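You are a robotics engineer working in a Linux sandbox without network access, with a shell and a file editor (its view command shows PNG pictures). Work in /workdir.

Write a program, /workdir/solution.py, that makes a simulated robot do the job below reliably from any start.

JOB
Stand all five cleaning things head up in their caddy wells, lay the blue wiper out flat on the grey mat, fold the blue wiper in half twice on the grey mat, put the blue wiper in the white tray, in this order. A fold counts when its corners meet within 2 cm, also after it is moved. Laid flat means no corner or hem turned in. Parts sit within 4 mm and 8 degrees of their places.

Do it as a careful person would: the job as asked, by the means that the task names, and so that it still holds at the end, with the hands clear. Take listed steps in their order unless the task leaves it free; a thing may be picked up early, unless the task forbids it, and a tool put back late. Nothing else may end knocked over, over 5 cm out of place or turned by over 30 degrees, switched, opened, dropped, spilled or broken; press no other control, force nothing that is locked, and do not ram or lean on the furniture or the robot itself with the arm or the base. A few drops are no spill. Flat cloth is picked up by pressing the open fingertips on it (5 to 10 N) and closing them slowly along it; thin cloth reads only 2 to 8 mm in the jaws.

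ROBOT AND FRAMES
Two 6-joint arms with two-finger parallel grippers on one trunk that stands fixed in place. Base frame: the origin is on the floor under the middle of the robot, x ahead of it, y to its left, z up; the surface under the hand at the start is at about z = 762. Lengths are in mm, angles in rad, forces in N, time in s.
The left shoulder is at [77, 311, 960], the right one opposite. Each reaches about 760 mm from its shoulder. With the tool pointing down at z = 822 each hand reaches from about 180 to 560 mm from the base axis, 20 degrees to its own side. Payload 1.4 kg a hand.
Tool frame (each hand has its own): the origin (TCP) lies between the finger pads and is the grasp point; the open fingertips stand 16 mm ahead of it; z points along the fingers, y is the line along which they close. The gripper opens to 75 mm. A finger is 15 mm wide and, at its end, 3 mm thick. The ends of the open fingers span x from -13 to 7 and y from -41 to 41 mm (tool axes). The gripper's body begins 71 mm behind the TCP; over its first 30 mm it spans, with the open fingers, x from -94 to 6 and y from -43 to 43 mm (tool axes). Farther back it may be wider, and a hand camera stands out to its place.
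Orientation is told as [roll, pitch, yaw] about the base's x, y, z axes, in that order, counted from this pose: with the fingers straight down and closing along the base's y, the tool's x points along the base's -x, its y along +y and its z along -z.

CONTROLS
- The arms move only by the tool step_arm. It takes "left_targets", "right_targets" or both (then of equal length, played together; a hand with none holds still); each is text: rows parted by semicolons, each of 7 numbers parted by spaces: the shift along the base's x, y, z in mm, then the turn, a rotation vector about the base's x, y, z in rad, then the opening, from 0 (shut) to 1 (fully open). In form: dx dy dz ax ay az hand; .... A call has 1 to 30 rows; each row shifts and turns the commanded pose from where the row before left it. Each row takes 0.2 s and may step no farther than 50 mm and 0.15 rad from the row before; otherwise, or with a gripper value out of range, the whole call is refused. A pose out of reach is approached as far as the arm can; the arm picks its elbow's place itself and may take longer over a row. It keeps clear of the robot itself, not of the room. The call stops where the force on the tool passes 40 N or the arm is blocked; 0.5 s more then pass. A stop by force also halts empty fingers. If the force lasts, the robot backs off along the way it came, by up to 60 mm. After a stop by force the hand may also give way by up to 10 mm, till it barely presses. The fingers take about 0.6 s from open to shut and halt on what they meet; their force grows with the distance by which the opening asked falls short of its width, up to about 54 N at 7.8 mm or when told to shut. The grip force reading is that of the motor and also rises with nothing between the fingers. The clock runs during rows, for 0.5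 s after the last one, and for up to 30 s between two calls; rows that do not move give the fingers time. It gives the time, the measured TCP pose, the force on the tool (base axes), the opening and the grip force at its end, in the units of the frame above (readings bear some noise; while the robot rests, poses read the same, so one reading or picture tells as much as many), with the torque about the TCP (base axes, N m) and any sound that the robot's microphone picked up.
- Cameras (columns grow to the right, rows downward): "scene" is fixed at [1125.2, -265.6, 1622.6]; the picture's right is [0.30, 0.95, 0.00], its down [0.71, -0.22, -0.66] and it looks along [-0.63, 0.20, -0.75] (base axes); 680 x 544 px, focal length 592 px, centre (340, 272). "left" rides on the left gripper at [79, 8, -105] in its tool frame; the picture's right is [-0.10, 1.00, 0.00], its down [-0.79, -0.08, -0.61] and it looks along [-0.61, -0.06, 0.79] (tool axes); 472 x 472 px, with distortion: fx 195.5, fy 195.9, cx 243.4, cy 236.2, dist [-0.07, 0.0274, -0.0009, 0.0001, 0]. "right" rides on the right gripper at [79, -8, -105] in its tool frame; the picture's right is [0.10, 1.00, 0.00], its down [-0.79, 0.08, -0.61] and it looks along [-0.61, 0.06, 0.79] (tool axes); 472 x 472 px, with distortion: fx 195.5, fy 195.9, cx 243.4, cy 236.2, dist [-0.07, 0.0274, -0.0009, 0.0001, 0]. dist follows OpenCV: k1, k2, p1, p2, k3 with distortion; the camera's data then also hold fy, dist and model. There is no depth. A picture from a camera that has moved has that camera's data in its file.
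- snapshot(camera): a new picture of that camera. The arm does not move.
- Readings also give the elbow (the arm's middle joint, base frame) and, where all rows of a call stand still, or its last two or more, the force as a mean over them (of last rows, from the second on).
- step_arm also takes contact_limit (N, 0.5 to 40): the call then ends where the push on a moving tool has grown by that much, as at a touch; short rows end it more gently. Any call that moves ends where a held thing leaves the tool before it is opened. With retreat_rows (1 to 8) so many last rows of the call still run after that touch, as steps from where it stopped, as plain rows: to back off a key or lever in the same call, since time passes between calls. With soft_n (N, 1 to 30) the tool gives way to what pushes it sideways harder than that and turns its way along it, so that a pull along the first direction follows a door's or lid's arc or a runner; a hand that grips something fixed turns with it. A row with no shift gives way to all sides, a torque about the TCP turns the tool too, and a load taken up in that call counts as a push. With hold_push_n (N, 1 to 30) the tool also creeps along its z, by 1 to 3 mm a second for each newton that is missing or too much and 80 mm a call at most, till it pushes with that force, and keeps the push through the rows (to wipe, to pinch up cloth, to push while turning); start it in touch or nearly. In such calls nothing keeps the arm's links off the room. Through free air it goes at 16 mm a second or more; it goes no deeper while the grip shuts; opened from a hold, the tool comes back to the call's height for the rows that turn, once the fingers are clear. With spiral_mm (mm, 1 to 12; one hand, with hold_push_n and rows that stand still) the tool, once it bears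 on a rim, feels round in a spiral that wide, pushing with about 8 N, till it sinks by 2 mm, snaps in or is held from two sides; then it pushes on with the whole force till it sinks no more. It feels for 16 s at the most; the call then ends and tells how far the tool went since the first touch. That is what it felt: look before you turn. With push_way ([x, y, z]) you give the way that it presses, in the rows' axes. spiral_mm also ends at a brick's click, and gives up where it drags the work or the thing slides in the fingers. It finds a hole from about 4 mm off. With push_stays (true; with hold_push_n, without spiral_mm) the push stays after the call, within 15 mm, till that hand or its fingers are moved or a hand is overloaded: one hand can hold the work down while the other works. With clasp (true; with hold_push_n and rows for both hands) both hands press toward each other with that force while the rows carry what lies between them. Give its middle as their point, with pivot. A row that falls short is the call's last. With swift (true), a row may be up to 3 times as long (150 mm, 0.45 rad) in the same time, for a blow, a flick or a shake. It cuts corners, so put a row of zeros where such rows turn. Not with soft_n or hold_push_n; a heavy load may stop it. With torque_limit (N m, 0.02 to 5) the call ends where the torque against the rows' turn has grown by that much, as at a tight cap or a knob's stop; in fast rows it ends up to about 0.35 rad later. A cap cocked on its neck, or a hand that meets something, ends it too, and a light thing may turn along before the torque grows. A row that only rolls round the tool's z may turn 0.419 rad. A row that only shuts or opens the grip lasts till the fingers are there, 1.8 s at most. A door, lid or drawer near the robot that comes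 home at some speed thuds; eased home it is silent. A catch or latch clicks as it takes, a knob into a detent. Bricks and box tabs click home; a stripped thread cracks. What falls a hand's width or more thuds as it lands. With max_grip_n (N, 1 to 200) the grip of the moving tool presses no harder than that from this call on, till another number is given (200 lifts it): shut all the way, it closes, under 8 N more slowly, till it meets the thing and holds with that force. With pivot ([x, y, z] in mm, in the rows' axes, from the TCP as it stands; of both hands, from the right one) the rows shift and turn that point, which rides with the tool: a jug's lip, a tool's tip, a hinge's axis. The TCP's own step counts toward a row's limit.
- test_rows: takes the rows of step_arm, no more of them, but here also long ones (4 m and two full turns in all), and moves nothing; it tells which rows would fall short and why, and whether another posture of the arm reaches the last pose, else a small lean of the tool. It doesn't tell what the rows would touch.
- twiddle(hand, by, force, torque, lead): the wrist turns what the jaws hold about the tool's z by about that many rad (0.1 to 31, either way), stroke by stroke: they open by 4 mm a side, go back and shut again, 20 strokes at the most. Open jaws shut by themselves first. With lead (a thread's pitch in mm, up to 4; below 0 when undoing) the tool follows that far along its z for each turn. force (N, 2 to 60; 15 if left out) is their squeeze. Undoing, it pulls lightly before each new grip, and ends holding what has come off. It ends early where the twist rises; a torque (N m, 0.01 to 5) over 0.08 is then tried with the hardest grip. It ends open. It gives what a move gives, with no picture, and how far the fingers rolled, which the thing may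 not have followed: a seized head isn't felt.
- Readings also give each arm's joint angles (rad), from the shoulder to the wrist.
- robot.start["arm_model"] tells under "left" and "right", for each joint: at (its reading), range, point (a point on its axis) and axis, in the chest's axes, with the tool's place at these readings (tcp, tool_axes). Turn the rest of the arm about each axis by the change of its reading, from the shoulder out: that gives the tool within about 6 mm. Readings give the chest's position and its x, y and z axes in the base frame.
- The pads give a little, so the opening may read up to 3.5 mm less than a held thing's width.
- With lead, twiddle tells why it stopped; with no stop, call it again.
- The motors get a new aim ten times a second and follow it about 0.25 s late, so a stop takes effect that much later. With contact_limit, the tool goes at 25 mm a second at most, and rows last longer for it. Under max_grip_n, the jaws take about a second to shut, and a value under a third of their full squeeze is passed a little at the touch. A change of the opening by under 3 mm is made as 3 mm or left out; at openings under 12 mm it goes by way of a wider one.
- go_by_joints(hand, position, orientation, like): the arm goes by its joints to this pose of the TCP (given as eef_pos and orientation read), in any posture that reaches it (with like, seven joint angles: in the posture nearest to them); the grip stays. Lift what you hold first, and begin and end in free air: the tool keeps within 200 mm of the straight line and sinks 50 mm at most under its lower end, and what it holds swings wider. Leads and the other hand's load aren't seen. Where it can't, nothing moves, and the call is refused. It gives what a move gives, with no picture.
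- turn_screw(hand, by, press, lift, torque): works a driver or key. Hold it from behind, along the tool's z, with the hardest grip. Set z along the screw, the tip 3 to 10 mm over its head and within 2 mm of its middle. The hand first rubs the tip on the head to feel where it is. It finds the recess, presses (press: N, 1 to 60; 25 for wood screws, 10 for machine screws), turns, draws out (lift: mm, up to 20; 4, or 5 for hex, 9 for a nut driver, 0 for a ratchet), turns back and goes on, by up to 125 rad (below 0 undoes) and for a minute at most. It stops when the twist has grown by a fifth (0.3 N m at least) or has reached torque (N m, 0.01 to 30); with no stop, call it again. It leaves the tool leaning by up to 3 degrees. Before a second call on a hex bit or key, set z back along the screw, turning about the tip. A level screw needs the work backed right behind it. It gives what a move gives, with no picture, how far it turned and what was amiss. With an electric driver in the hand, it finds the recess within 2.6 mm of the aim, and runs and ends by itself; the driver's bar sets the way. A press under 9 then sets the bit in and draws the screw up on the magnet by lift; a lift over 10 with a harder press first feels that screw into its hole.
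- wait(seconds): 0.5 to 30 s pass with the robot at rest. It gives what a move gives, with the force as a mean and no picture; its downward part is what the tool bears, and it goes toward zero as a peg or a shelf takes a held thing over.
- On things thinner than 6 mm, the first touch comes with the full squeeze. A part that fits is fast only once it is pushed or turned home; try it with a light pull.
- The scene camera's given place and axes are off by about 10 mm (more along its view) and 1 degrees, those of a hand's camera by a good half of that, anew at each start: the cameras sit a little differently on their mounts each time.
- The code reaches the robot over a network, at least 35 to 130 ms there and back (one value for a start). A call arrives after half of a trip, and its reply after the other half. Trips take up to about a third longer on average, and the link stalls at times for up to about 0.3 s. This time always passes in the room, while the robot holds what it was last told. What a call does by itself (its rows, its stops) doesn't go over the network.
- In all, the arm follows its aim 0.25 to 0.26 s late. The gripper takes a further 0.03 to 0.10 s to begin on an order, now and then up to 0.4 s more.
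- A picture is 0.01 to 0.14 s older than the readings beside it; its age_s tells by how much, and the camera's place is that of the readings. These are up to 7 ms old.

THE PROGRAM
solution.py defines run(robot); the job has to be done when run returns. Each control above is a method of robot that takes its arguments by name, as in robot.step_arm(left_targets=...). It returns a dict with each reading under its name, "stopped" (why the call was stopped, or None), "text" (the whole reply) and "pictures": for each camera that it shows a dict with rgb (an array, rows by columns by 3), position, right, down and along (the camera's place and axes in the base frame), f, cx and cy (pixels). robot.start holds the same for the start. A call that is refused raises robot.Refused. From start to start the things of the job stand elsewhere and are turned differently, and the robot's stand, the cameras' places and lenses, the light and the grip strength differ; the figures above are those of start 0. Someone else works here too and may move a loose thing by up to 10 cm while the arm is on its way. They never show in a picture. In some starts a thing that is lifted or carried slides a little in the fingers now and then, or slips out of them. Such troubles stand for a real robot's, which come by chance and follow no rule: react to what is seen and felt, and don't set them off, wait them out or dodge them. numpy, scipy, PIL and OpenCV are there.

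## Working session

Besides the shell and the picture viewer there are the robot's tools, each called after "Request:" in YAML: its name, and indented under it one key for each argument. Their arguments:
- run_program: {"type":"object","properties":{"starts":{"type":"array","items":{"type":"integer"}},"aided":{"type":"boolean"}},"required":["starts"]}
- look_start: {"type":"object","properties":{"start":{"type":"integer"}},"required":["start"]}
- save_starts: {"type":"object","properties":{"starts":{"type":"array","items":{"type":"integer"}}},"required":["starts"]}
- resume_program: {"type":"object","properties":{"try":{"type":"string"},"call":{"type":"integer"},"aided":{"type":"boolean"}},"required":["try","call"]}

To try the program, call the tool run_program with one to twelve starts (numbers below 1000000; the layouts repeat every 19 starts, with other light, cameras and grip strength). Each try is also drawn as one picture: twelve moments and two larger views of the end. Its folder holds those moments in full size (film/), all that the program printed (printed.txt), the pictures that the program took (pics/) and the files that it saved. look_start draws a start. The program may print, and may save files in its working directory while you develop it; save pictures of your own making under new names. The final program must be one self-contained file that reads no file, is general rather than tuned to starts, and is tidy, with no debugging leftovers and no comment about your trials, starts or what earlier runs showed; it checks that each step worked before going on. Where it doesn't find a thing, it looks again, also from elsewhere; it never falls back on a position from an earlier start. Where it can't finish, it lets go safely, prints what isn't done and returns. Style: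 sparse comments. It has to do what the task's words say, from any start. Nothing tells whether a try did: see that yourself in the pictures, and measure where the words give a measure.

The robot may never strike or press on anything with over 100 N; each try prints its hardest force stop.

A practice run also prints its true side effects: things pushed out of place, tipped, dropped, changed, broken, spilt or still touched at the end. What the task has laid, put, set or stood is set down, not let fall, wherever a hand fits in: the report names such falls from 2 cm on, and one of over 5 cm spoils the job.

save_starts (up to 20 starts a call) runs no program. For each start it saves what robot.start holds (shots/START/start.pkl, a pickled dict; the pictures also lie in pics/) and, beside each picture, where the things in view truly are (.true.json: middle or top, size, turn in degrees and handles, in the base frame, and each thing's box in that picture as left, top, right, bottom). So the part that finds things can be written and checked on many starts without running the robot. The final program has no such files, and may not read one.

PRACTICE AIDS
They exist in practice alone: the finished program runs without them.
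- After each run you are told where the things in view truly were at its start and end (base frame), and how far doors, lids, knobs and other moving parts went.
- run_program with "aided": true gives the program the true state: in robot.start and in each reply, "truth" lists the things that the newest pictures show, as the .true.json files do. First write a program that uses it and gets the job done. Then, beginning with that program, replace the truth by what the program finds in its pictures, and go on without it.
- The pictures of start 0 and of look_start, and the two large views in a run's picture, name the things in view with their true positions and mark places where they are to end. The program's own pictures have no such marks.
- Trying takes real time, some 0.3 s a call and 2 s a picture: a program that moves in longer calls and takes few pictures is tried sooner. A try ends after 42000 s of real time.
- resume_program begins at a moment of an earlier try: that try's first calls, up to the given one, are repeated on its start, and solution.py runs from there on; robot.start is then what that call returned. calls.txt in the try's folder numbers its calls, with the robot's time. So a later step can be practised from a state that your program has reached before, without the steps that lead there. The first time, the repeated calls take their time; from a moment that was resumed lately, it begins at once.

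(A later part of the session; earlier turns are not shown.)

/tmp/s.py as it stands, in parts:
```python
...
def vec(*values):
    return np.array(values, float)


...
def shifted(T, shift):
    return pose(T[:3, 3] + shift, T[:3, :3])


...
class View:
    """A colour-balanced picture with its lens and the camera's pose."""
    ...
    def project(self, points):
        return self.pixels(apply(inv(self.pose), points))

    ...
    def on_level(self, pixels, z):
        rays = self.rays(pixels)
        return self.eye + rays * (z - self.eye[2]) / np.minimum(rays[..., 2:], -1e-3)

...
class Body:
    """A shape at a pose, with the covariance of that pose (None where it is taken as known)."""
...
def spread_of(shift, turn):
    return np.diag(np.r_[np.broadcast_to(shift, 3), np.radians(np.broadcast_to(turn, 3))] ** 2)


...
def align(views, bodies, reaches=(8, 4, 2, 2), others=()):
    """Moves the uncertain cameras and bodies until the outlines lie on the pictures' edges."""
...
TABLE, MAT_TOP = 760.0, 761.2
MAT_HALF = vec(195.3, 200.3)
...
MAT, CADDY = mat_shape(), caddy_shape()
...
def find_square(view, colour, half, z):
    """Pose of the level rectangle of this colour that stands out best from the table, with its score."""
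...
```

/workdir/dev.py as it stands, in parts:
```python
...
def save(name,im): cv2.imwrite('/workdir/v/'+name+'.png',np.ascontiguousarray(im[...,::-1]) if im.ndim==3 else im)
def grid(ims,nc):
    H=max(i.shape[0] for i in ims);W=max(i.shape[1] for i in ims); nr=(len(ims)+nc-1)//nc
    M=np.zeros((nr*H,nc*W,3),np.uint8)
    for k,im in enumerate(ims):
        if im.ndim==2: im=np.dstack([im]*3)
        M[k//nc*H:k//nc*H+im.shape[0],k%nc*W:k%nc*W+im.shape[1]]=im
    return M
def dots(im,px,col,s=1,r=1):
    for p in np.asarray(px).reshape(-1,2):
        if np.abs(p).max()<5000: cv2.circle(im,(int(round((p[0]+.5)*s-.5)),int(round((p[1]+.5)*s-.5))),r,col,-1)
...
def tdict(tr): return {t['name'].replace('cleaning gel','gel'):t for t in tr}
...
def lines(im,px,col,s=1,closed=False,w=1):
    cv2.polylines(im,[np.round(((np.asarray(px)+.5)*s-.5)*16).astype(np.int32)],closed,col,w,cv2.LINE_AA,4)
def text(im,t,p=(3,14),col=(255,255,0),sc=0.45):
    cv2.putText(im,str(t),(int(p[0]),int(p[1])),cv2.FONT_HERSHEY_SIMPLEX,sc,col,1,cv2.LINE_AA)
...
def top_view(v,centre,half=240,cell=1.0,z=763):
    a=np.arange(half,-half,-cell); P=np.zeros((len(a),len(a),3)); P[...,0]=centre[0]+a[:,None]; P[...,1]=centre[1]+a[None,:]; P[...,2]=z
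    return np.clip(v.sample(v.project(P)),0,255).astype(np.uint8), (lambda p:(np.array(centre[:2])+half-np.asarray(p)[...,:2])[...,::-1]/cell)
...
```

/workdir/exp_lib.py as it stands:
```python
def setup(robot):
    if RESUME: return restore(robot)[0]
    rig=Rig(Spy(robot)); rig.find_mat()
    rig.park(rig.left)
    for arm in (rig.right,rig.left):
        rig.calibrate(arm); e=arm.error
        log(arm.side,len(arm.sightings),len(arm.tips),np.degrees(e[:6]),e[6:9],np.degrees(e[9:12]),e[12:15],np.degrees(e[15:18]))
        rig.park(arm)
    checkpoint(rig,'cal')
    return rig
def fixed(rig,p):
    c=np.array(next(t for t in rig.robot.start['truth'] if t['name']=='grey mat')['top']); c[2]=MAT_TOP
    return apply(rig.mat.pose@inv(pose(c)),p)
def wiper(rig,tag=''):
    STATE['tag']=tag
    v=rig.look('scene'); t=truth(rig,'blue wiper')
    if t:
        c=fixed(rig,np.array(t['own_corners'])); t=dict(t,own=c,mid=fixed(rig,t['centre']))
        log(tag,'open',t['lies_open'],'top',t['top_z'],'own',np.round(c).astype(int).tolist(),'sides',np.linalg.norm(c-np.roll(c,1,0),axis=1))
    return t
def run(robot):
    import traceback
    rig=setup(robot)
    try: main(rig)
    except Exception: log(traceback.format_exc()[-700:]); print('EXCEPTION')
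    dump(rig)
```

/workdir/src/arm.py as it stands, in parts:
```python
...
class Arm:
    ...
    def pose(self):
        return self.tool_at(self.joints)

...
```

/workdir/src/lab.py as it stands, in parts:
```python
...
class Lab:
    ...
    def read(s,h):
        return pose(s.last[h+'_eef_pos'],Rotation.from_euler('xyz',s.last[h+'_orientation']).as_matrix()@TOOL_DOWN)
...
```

View /workdir/v/a.png

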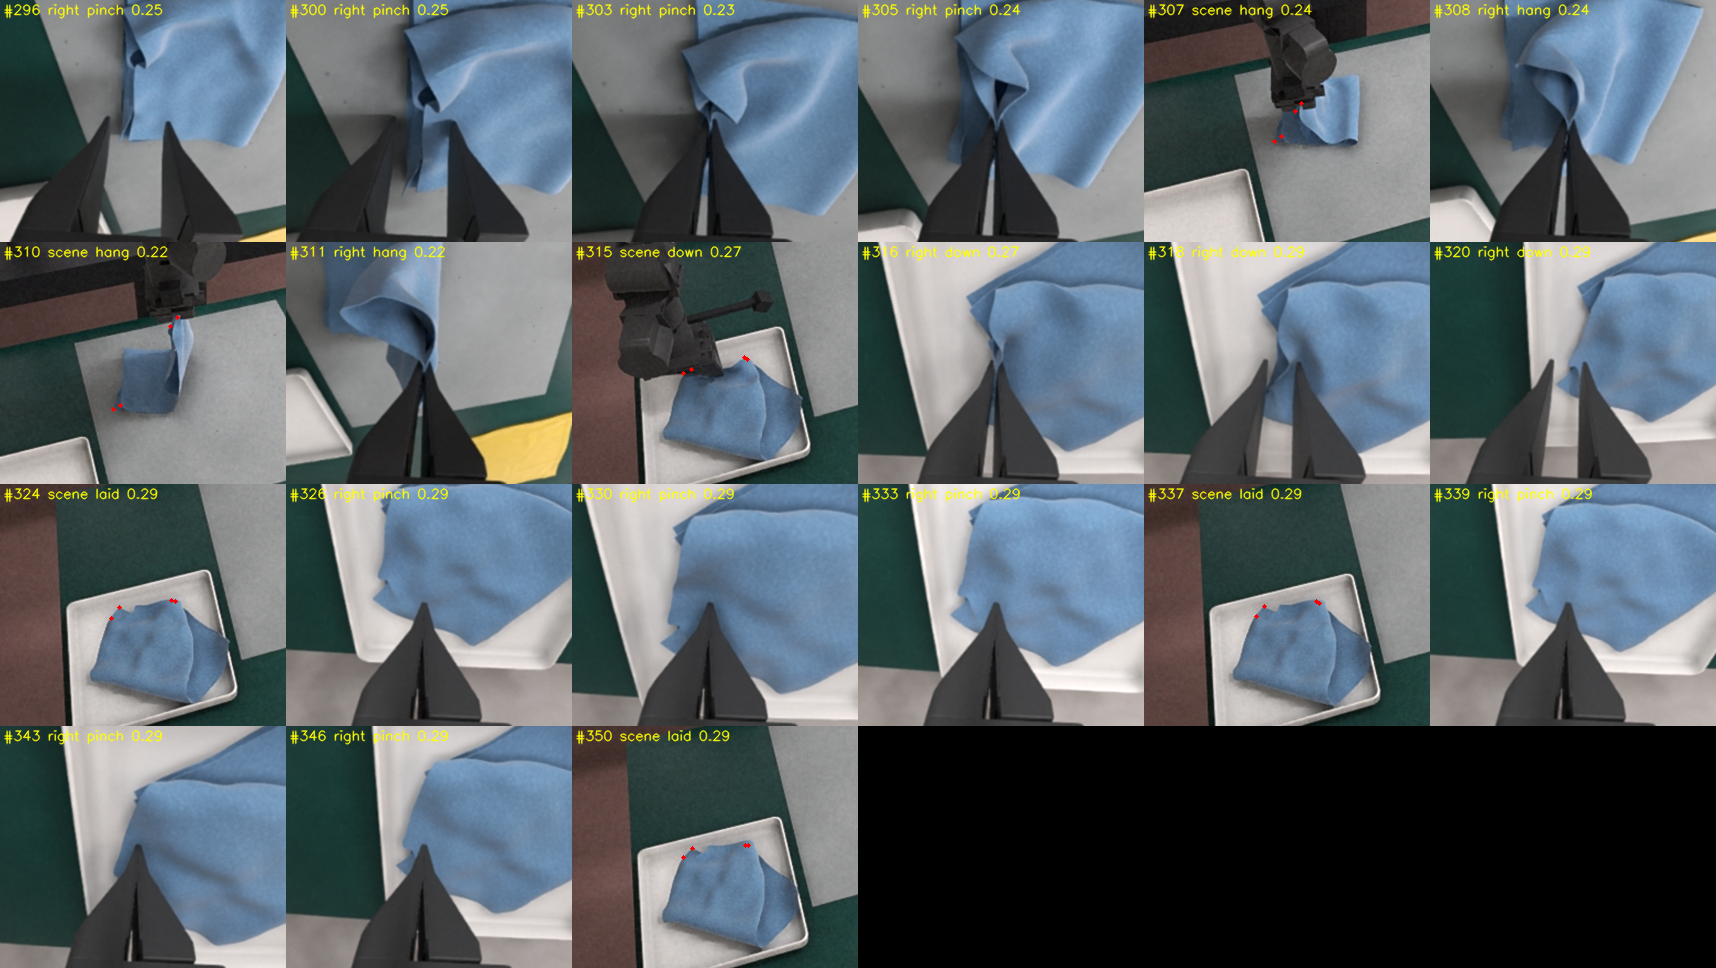

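```bash
cd /workdir; cat > an14.py <<'E'
exec(open('dev.py').read())
ims=[]
for s in range(19):
    S=pickle.load(open(f'shots/{s}/start.pkl','rb')); tr=tdict(json.load(open(f'shots/{s}/pics/000_scene.true.json')))
    v=View(S['pictures']['scene']); m=np.array(tr['grey mat']['top'])
    sc,pl=find_square(v,'white',MAT_HALF,MAT_TOP); mat=Body(MAT,pose((m[0],m[1],MAT_TOP))); v.pose=shifted(v.pose,(m-pl[:3,3])*vec(1,1,0)); v.spread=spread_of(10,0.7); align([v],[mat],(14,8,4,2,2))
    im,f=top_view(v,(480,-130),half=400,cell=2.6); im=np.ascontiguousarray(im)
    for x in (200,250,300): lines(im,f(np.array([[x,260],[x,230]])),(255,255,0))
    dots(im,f(v.on_level(v.project(np.array(tr['blue wiper']['own_corners'])),763)),(255,0,0),r=2)
    text(im,f"{s} {m[:2].astype(int)}"); ims.append(im)
save('a',grid(ims,5))
E
python3 an14.py
```

```text
Traceback (most recent call last):
  File "/workdir/an14.py", line 4, in <module>
    S=pickle.load(open(f'shots/{s}/start.pkl','rb')); tr=tdict(json.load(open(f'shots/{s}/pics/000_scene.true.json')))
                                                         ~~~~~^^^^^^^^^^^^^^^^^^^^^^^^^^^^^^^^^^^^^^^^^^^^^^^^^^^^^^^^
  File "<string>", line 21, in tdict
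TypeError: string indices must be integers, not 'str'
```

View /workdir/v/a.png

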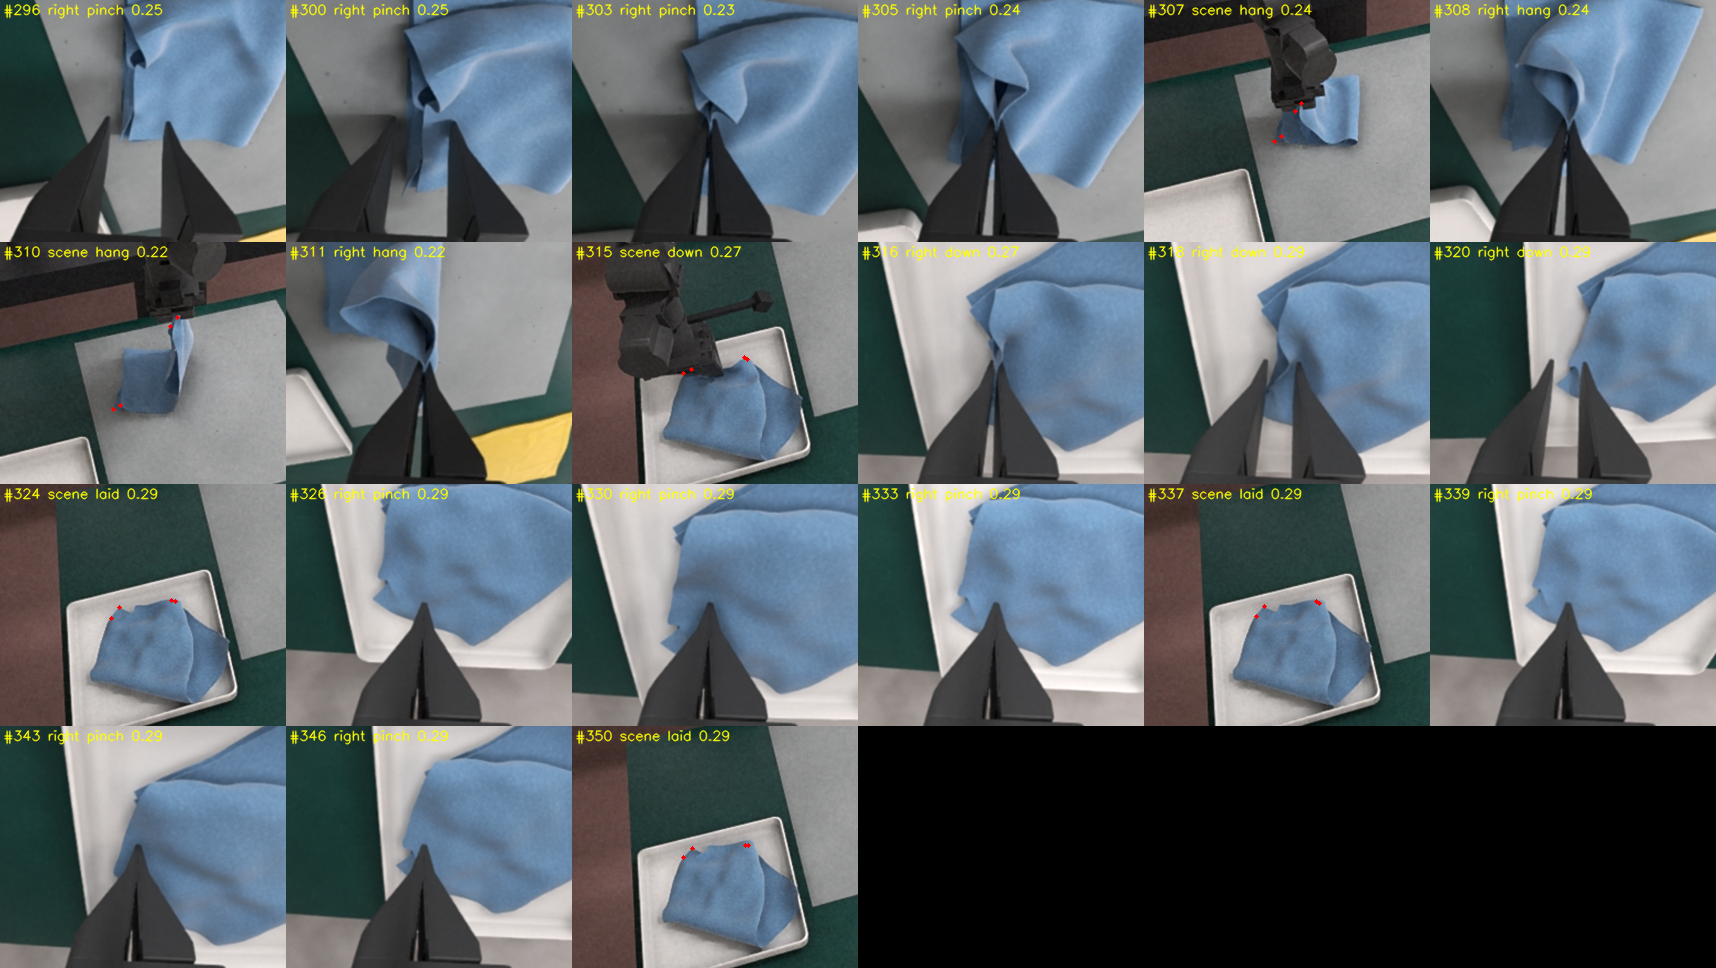

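```bash
cd /workdir; ls; wc -l src/*.py *.py; cat b.sh; cat build.py
```

```text
an1.py
an10.py
an11.py
an12.py
an13.py
an14.py
an2.py
an3.py
an4.py
an5.py
an6.py
an7.py
an8.py
an9.py
b.sh
build.py
cal.pkl
close.pkl
dev.py
exp_c1.py
exp_c2.py
exp_c3.py
exp_c4.py
exp_cal.py
exp_cal2.py
exp_cl.py
exp_close.py
exp_f3.py
exp_g1.py
exp_g2.py
exp_g3.py
exp_g4.py
exp_h.py
exp_i1.py
exp_k.py
exp_lib.py
exp_p1.py
exp_r1.py
exp_t1.py
exp_t2.py
exp_t3.py
mont.py
parts.txt
pics
runs
sh.py
shots
show.py
solution.py
src
start0
t1.py
t2.py
v
   137 src/arm.py
   109 src/cam.py
    49 src/debug.py
    77 src/geom.py
    86 src/kin.py
    32 src/lab.py
    37 src/models.py
   203 src/rig.py
   167 src/shape.py
    37 src/space.py
    10 an1.py
    33 an10.py
    18 an11.py
    12 an12.py
    12 an13.py
    11 an14.py
    36 an2.py
    32 an3.py
    24 an4.py
    20 an5.py
     4 an6.py
    16 an7.py
    62 an8.py
     9 an9.py
    11 build.py
    71 dev.py
    29 exp_c1.py
    32 exp_c2.py
     9 exp_c3.py
    10 exp_c4.py
    27 exp_cal.py
    10 exp_cal2.py
   201 exp_cl.py
    18 exp_close.py
    27 exp_f3.py
    13 exp_g1.py
    23 exp_g2.py
    19 exp_g3.py
    13 exp_g4.py
    25 exp_h.py
    24 exp_i1.py
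    11 exp_k.py
    26 exp_lib.py
    13 exp_p1.py
    14 exp_r1.py
    20 exp_t1.py
    20 exp_t2.py
    22 exp_t3.py
    12 mont.py
    14 sh.py
    10 show.py
  1169 solution.py
     7 t1.py
    11 t2.py
  3144 total
#!/bin/bash
# b.sh "a.py b.py" [checkpoint glob]
cat /workdir/exp_lib.py $1 > /tmp/main.py; python3 /workdir/build.py /tmp/main.py "${@:2}"
import sys,re,base64,zlib,glob
# build.py main.py [final | checkpoint-file]: concatenates the parts
parts=open('/workdir/parts.txt').read().split()
final=len(sys.argv)>2 and sys.argv[2]=='final'
txt=[open(f'/workdir/src/{p}.py').read().rstrip('\n') for p in parts if not(final and p=='debug')]+[open(sys.argv[1]).read().rstrip('\n')]
s='\n\n\n'.join(txt)+'\n'
if final: s=''.join(l for l in s.splitlines(True) if '#DBG' not in l)
elif len(sys.argv)>2:
    f=sorted(glob.glob(sys.argv[2]))[-1]; print('resume from',f)
    s=s.replace('RESUME = None','RESUME = %r'%base64.b64encode(zlib.compress(open(f,'rb').read())))
open('/workdir/solution.py','w').write(s); compile(s,'solution.py','exec')
```

```bash
cd /workdir; cat src/geom.py src/debug.py src/kin.py src/cam.py
```

```text
import time

import cv2
import numpy as np
from scipy import ndimage, optimize
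from scipy.spatial.transform import Rotation

X, Y, Z = np.eye(3)
TOOL_DOWN = np.diag([-1.0, 1.0, -1.0])
SIDES = ("left", "right")


def vec(*values):
    return np.array(values, float)


def norm(v):
    return float(np.linalg.norm(v))


def unit(v):
    v = np.asarray(v, float)
    return v / np.maximum(np.linalg.norm(v, axis=-1, keepdims=True), 1e-9)


def rot(rotvec):
    return cv2.Rodrigues(np.asarray(rotvec, float))[0]


def rotvec(R):
    return Rotation.from_matrix(R[:3, :3]).as_rotvec()


def wrap(angle, period=2 * np.pi):
    return (angle + period / 2) % period - period / 2


def heading(angle):
    return vec(np.cos(angle), np.sin(angle), 0)


def bearing(v):
    return float(np.arctan2(v[1], v[0]))


def pose(p=(0, 0, 0), R=None):
    T = np.eye(4)
    T[:3, 3] = p
    if R is not None:
        T[:3, :3] = R
    return T


def inv(T):
    return pose(-T[:3, :3].T @ T[:3, 3], T[:3, :3].T)


def apply(T, points):
    return np.asarray(points, float) @ T[:3, :3].T + T[:3, 3]


def shifted(T, shift):
    return pose(T[:3, 3] + shift, T[:3, :3])


def nudged(T, twist):
    """T shifted by twist[:3] and turned about its own origin by twist[3:]."""
    return pose(T[:3, 3] + twist[:3], rot(twist[3:]) @ T[:3, :3])


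def twist_between(A, B):
    return np.r_[B[:3, 3] - A[:3, 3], rotvec(B[:3, :3] @ A[:3, :3].T)]


def tool_pose(p, yaw=0.0, lean=0.0, way=0.0):
    """Fingers down, turned by yaw, then leaned so that they point toward the heading `way`."""
    return pose(p, rot(lean * np.cross(heading(way), Z)) @ rot(yaw * Z) @ TOOL_DOWN)
import pickle, os, base64, zlib
np.set_printoptions(precision=1, suppress=True, linewidth=200)
LOG = []
STATE = {}
def log(*a):
    with open("dbg.txt", "a") as f:
        print("[%.0f #%d]" % (STATE["rig"].reply.get("t", 0), STATE["rig"].robot.n) if "rig" in STATE else "", *a, file=f)
class Spy:
    def __init__(s, robot):
        s.r = robot; s.start = robot.start; s.Refused = robot.Refused; s.truth = robot.start.get("truth"); s.n = 0
    def __getattr__(s, name):
        f = getattr(s.r, name)
        def call(**k):
            r = f(**k); s.n += 1
            if name == "snapshot": s.truth = r.get("truth")
            return r
        return call
def record(rig, view, picture):
    STATE["rig"] = rig
    view.number = rig.robot.n
    LOG.append(dict(n=rig.robot.n, cam=view.name, view=view, lens={k: v for k, v in picture.items() if k != "rgb"}, gain=rig.gains[view.name].copy(),
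                    truth=rig.robot.truth, tools={s: a.pose for s, a in rig.arms.items()}, gaps={s: a.gap for s, a in rig.arms.items()},
                    joints={s: a.joints for s, a in rig.arms.items()}, t=rig.reply.get("t"), tag=STATE.get("tag")))
    for e in LOG[-12:-11]:
        if "view" in e: e["pose"] = e.pop("view").pose
def dump(rig, **more):
    out = [{**{k: v for k, v in e.items() if k != "view"}, **({"pose": e["view"].pose} if "view" in e else {})} for e in LOG]
    arms = {s: dict(error=a.error, doubt=a.doubt, mount=a.mount, tips=[t[:2] for t in a.tips], sightings=a.sightings) for s, a in rig.arms.items()}
    start = {k: v for k, v in rig.robot.start.items() if k != "pictures"}
    pickle.dump(dict(log=out, arms=arms, mat=rig.mat.pose if rig.mat else None, scene=rig.scene_pose, start=start, gains=rig.gains, **more), open("log.pkl", "wb"))
def truth(rig, name):
    return next((t for t in rig.robot.truth or [] if name in t["name"]), None)
def checkpoint(rig, name, **more):
    """Saves what a resumed run needs."""
    st = STATE.get("start") or rig.robot.start
    start = {k: v for k, v in st.items() if k not in ("pictures", "text")}
    start["pictures"] = {c: {**p, "rgb": np.zeros((4, 4, 3), np.uint8)} for c, p in st["pictures"].items()}
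    arms = {s: dict(error=a.error, doubt=a.doubt, sightings=a.sightings, tips=[t[:2] for t in a.tips], opening=a.opening, command=a.command) for s, a in rig.arms.items()}
    pickle.dump(dict(n=rig.robot.n, start=start, arms=arms, mat=rig.mat.pose, scene=rig.scene_pose, gains=rig.gains, more=more), open(f"cp_{rig.robot.n:04d}_{name}.pkl", "wb"))
def restore(robot):
    D = pickle.loads(zlib.decompress(base64.b64decode(RESUME)))
    spy = Spy(robot); now = spy.start; spy.start = STATE["start"] = D["start"]; spy.n = D["n"]
    rig = Rig(spy); STATE["rig"] = rig
    rig.mat, rig.scene_pose, rig.gains = Body(MAT, D["mat"]), D["scene"], D["gains"]
    rig.note(now)
    for s, a in rig.arms.items():
        a.__dict__.update(D["arms"][s]); v = View(D["start"]["pictures"][s]); a.tips = [(*t, v.pixels) for t in a.tips]
    return rig, D["more"]
RESUME = None
def turns(axis, angles):
    """Rotation matrices about one axis for an array of angles."""
    K = np.cross(np.eye(3), axis)
    angles = np.asarray(angles, float)[..., None, None]
    return np.eye(3) + np.sin(angles) * K + (1 - np.cos(angles)) * (K @ K)


class Chain:
    """Kinematics of an arm with a base turn, three parallel joints and two crossing wrist joints."""

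    JOINTS = [0, 1, 3, 4, 5, 6]

    def __init__(self, start, side):
        model = start["arm_model"][side]
        chest = pose(start["chest position"])
        pick = lambda key: np.array(model[key], float)[self.JOINTS]
        self.at, self.range = pick("at"), pick("range")
        self.point, self.axis = apply(chest, pick("point")), unit(pick("axis"))
        R = Rotation.from_matrix(np.array(model["tool_axes"], float).T).as_matrix()
        self.tool = chest @ pose(model["tcp"], R)
        self.base = self.point[0]
        self.outward = np.cross(self.axis[1], Z)
        wrist = self.point[4] + self.axis[4] * ((self.point[5] - self.point[4]) @ self.axis[4])
        self.wrist = apply(inv(self.tool), wrist)
        self.links = self.in_plane(np.array([*self.point[1:4], wrist]))

    def in_plane(self, points):
        """Height plus i times reach: a turn of the parallel joints is then a complex factor."""
        return points[..., 2] + 1j * ((points - self.base) @ self.outward)

    def frames(self, q):
        """Tool pose, joint points and joint axes for joint angles (..., 6)."""
        q = np.asarray(q, float)
        R, t = np.broadcast_to(np.eye(3), q.shape[:-1] + (3, 3)), np.zeros(3)
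        points, axes = [], []
        for j in range(6):
            points.append(R @ self.point[j] + t)
            axes.append(R @ self.axis[j])
            R = R @ turns(self.axis[j], q[..., j] - self.at[j])
            t = points[j] - R @ self.point[j]
        T = np.zeros(q.shape[:-1] + (4, 4))
        T[..., :3, :3], T[..., :3, 3], T[..., 3, 3] = R, t, 1
        return T @ self.tool, np.stack(points, -2), np.stack(axes, -2)

    def forward(self, q):
        return self.frames(q)[0]

    def inverse(self, T):
        """Joint angles (elbow up) for tool poses (..., 4, 4); beyond its reach the elbow's is far out of range."""
        R = T[..., :3, :3]
        wrist = R @ self.wrist + T[..., :3, 3] - self.base
        swing = wrap(np.arctan2(wrist[..., 1], wrist[..., 0]) - bearing(self.outward))
        M = turns(Z, -swing) @ R @ self.tool[:3, :3].T
        across, fifth, sixth = self.axis[1], self.axis[4], self.axis[5]
        aim = M @ sixth
        slope, level = across @ np.cross(fifth, sixth), across @ sixth
        sway = np.arcsin(np.clip(aim @ across * np.sign(slope), -1, 1)) - np.arctan(level / slope)
        flat = lambda v: v[..., 2] + 1j * (v @ self.outward)
        pitch = np.angle(flat(aim) / flat(turns(fifth, sway) @ sixth))
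        spun = np.swapaxes(turns(across, pitch) @ turns(fifth, sway), -1, -2) @ M @ fifth
        roll = np.arctan2(spun @ np.cross(sixth, fifth), spun @ fifth)
        upper, fore, last = np.diff(self.links)
        span = (wrist[..., 2] + self.base[2] + 1j * np.hypot(wrist[..., 0], wrist[..., 1])
                - last * np.exp(1j * pitch) - self.links[0])
        cosine = (np.abs(span) ** 2 - abs(upper) ** 2 - abs(fore) ** 2) / (2 * abs(upper) * abs(fore))
        elbow = np.arccos(np.clip(cosine, -1, 1)) - np.angle(fore / upper)
        shoulder = np.angle(span / (upper + fore * np.exp(1j * elbow)))
        q = self.at + np.stack([swing * self.axis[0, 2], shoulder, elbow - np.clip(cosine - 1, 0, 0.2) * 5,
                                pitch - shoulder - elbow, sway, roll], -1)
        middle = self.range.mean(1)
        return middle + wrap(q - middle)

    def margin(self, q):
        """How far the joints are from their ends; a nearly straight elbow counts as one."""
        low = self.range[:, 0] + vec(0, 0, 0.25, 0, 0.1, 0)
        high = self.range[:, 1] - vec(0, 0, 0, 0, 0.1, 0)
        return np.minimum(q - low, high - q).min(-1)

    def loads(self, q):
        """Rough gravity torques on the joints, N m."""
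        T, points, axes = self.frames(q)
        hand = T[..., :3, :3] @ vec(-45, 0, -90) + T[..., :3, 3]
        centres = np.concatenate([(points[..., 1:5, :] + points[..., 2:6, :]) / 2, hand[..., None, :]], -2)
        weights = vec(11.8, 8.8, 4.4, 3.9, 6.9) * (np.arange(1, 6) >= np.arange(6)[:, None])
        moments = weights @ centres - weights.sum(1)[:, None] * points
        return (np.cross(moments, -Z) * axes).sum(-1) / 1000
# Ranges of log(red / green), log(blue / green) and brightness, where the mat reads (140, 140, 140).
COLOURS = {
    "mat": ((-0.08, 0.10), (-0.07, 0.07), (80, 215)),
    "table": ((-1.6, -0.13), (-0.25, 0.03), (12, 170)),
    "wiper": ((-0.85, -0.15), (0.14, 0.50), (28, 255)),
    "slate": ((-0.22, 0.00), (0.10, 0.32), (50, 215)),
    "white": ((-0.13, 0.12), (-0.10, 0.08), (70, 260)),
    "tray": ((-0.06, 0.12), (-0.09, 0.06), (95, 260)),
    "frosted": ((-0.15, 0.15), (-0.10, 0.08), (45, 220)),
    "black": ((-0.10, 0.25), (-0.08, 0.22), (5, 95)),
    "green": ((-1.8, -0.35), (-0.9, -0.33), (25, 170)),
    "orange": ((0.25, 1.3), (-1.9, -0.35), (55, 260)),
    "yellow": ((-0.03, 0.20), (-2.2, -0.50), (70, 260)),
    "blue": ((-2.6, -0.45), (0.28, 1.0), (35, 260)),
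    "bristle": ((0.08, 0.28), (-0.50, -0.16), (50, 235)),
}


def likeness(rgb, colour):
    red, green, blue = (rgb[..., k] + 6.0 for k in range(3))
    value = np.maximum(np.maximum(red, green), blue) - 6.0
    soft = 0.035 + 1.2 / green
    (r0, r1), (b0, b1), (v0, v1) = COLOURS[colour]
    r, b = np.log(red / green), np.log(blue / green)
    out = (np.maximum(np.maximum(r0 - r, r - r1), 0) ** 2 + np.maximum(np.maximum(b0 - b, b - b1), 0) ** 2) / soft ** 2
    out += (np.maximum(v0 - value, 0) / (0.15 * v0)) ** 2 + (np.maximum(value - v1, 0) / (0.1 * v1)) ** 2
    return np.exp(-0.5 * out)


class View:
    """A colour-balanced picture with its lens and the camera's pose."""

    def __init__(self, picture, gain=(1.06, 1.0, 1.0)):
        self.raw = np.asarray(picture["rgb"])
        self.height, self.width = self.raw.shape[:2]
        axes = np.array([picture[k] for k in ("right", "down", "along")], float).T
        self.told = pose(picture["position"], Rotation.from_matrix(axes).as_matrix())
        self.pose, self.spread = self.told, None
        self.focal = vec(picture["f"], picture.get("fy", picture["f"]))
        self.centre = vec(picture["cx"], picture["cy"]) - 0.5
        self.dist = np.array(picture.get("dist", [0] * 5), float)
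        self.image = cv2.GaussianBlur(self.raw.astype(np.float32), (0, 0), 0.6) * np.float32(gain)
        self.covered = np.zeros((self.height, self.width), np.float32)
        self.maps = {}

    @property
    def eye(self):
        return self.pose[:3, 3]

    def distort(self, x, y):
        k1, k2, p1, p2, k3 = self.dist
        r2 = np.minimum(x * x + y * y, 5.0)
        gain = 1 + r2 * (k1 + r2 * (k2 + r2 * k3))
        return (x * gain + 2 * p1 * x * y + p2 * (r2 + 2 * x * x),
                y * gain + p1 * (r2 + 2 * y * y) + 2 * p2 * x * y)

    def pixels(self, local):
        depth = np.maximum(local[..., 2], 0.01)
        bent = self.distort(local[..., 0] / depth, local[..., 1] / depth)
        return np.stack(bent, -1) * self.focal + self.centre

    def project(self, points):
        return self.pixels(apply(inv(self.pose), points))

    def rays(self, pixels):
        seen = (np.asarray(pixels, float) - self.centre) / self.focal
        flat = seen.copy()
        for _ in range(12):
            flat += 0.8 * (seen - np.stack(self.distort(flat[..., 0], flat[..., 1]), -1))
        return unit(np.concatenate([flat, np.ones_like(flat[..., :1])], -1)) @ self.pose[:3, :3].T

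    def on_level(self, pixels, z):
        rays = self.rays(pixels)
        return self.eye + rays * (z - self.eye[2]) / np.minimum(rays[..., 2:], -1e-3)

    def sample(self, pixels, image=None):
        image = self.image if image is None else image
        shape = np.shape(pixels)[:-1]
        flat = np.clip(np.reshape(pixels, (-1, 2)), -10, 2000)
        padded = np.zeros(((len(flat) // 512 + 1) * 512, 2), np.float32)
        padded[:len(flat)] = flat
        got = cv2.remap(image, padded.reshape(-1, 512, 2), None, cv2.INTER_LINEAR, borderMode=cv2.BORDER_REPLICATE)
        return got.reshape(len(padded), -1)[:len(flat)].reshape(shape + image.shape[2:])

    def shows(self, pixels, border=3):
        inside = ((pixels[..., 0] > border) & (pixels[..., 0] < self.width - 1 - border)
                  & (pixels[..., 1] > border) & (pixels[..., 1] < self.height - 1 - border))
        return inside & (self.sample(pixels, self.covered) < 0.5)

    def map(self, colour):
        if colour not in self.maps:
            self.maps[colour] = likeness(self.image, colour).astype(np.float32)
        return self.maps[colour]

    def evidence(self, points, colour):
        """How much the picture shows this colour at these places, and which of them it shows at all."""
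        pixels = self.project(points)
        shown = self.shows(pixels)
        return self.sample(pixels, self.map(colour)) * shown, shown

    def cover(self, corners):
        """Marks what a convex solid with these corners hides."""
        local = apply(inv(self.pose), corners)
        pairs = np.triu_indices(len(local), 1)
        local = np.concatenate([local[pairs[0]] * f + local[pairs[1]] * (1 - f) for f in np.linspace(0, 1, 5)])
        local = local[local[:, 2] > 0.3 * np.linalg.norm(local, axis=1)]
        if len(local) > 2:
            hull = cv2.convexHull(np.round(self.pixels(local)).astype(np.int32))
            cv2.fillConvexPoly(self.covered, hull, 1.0)
```

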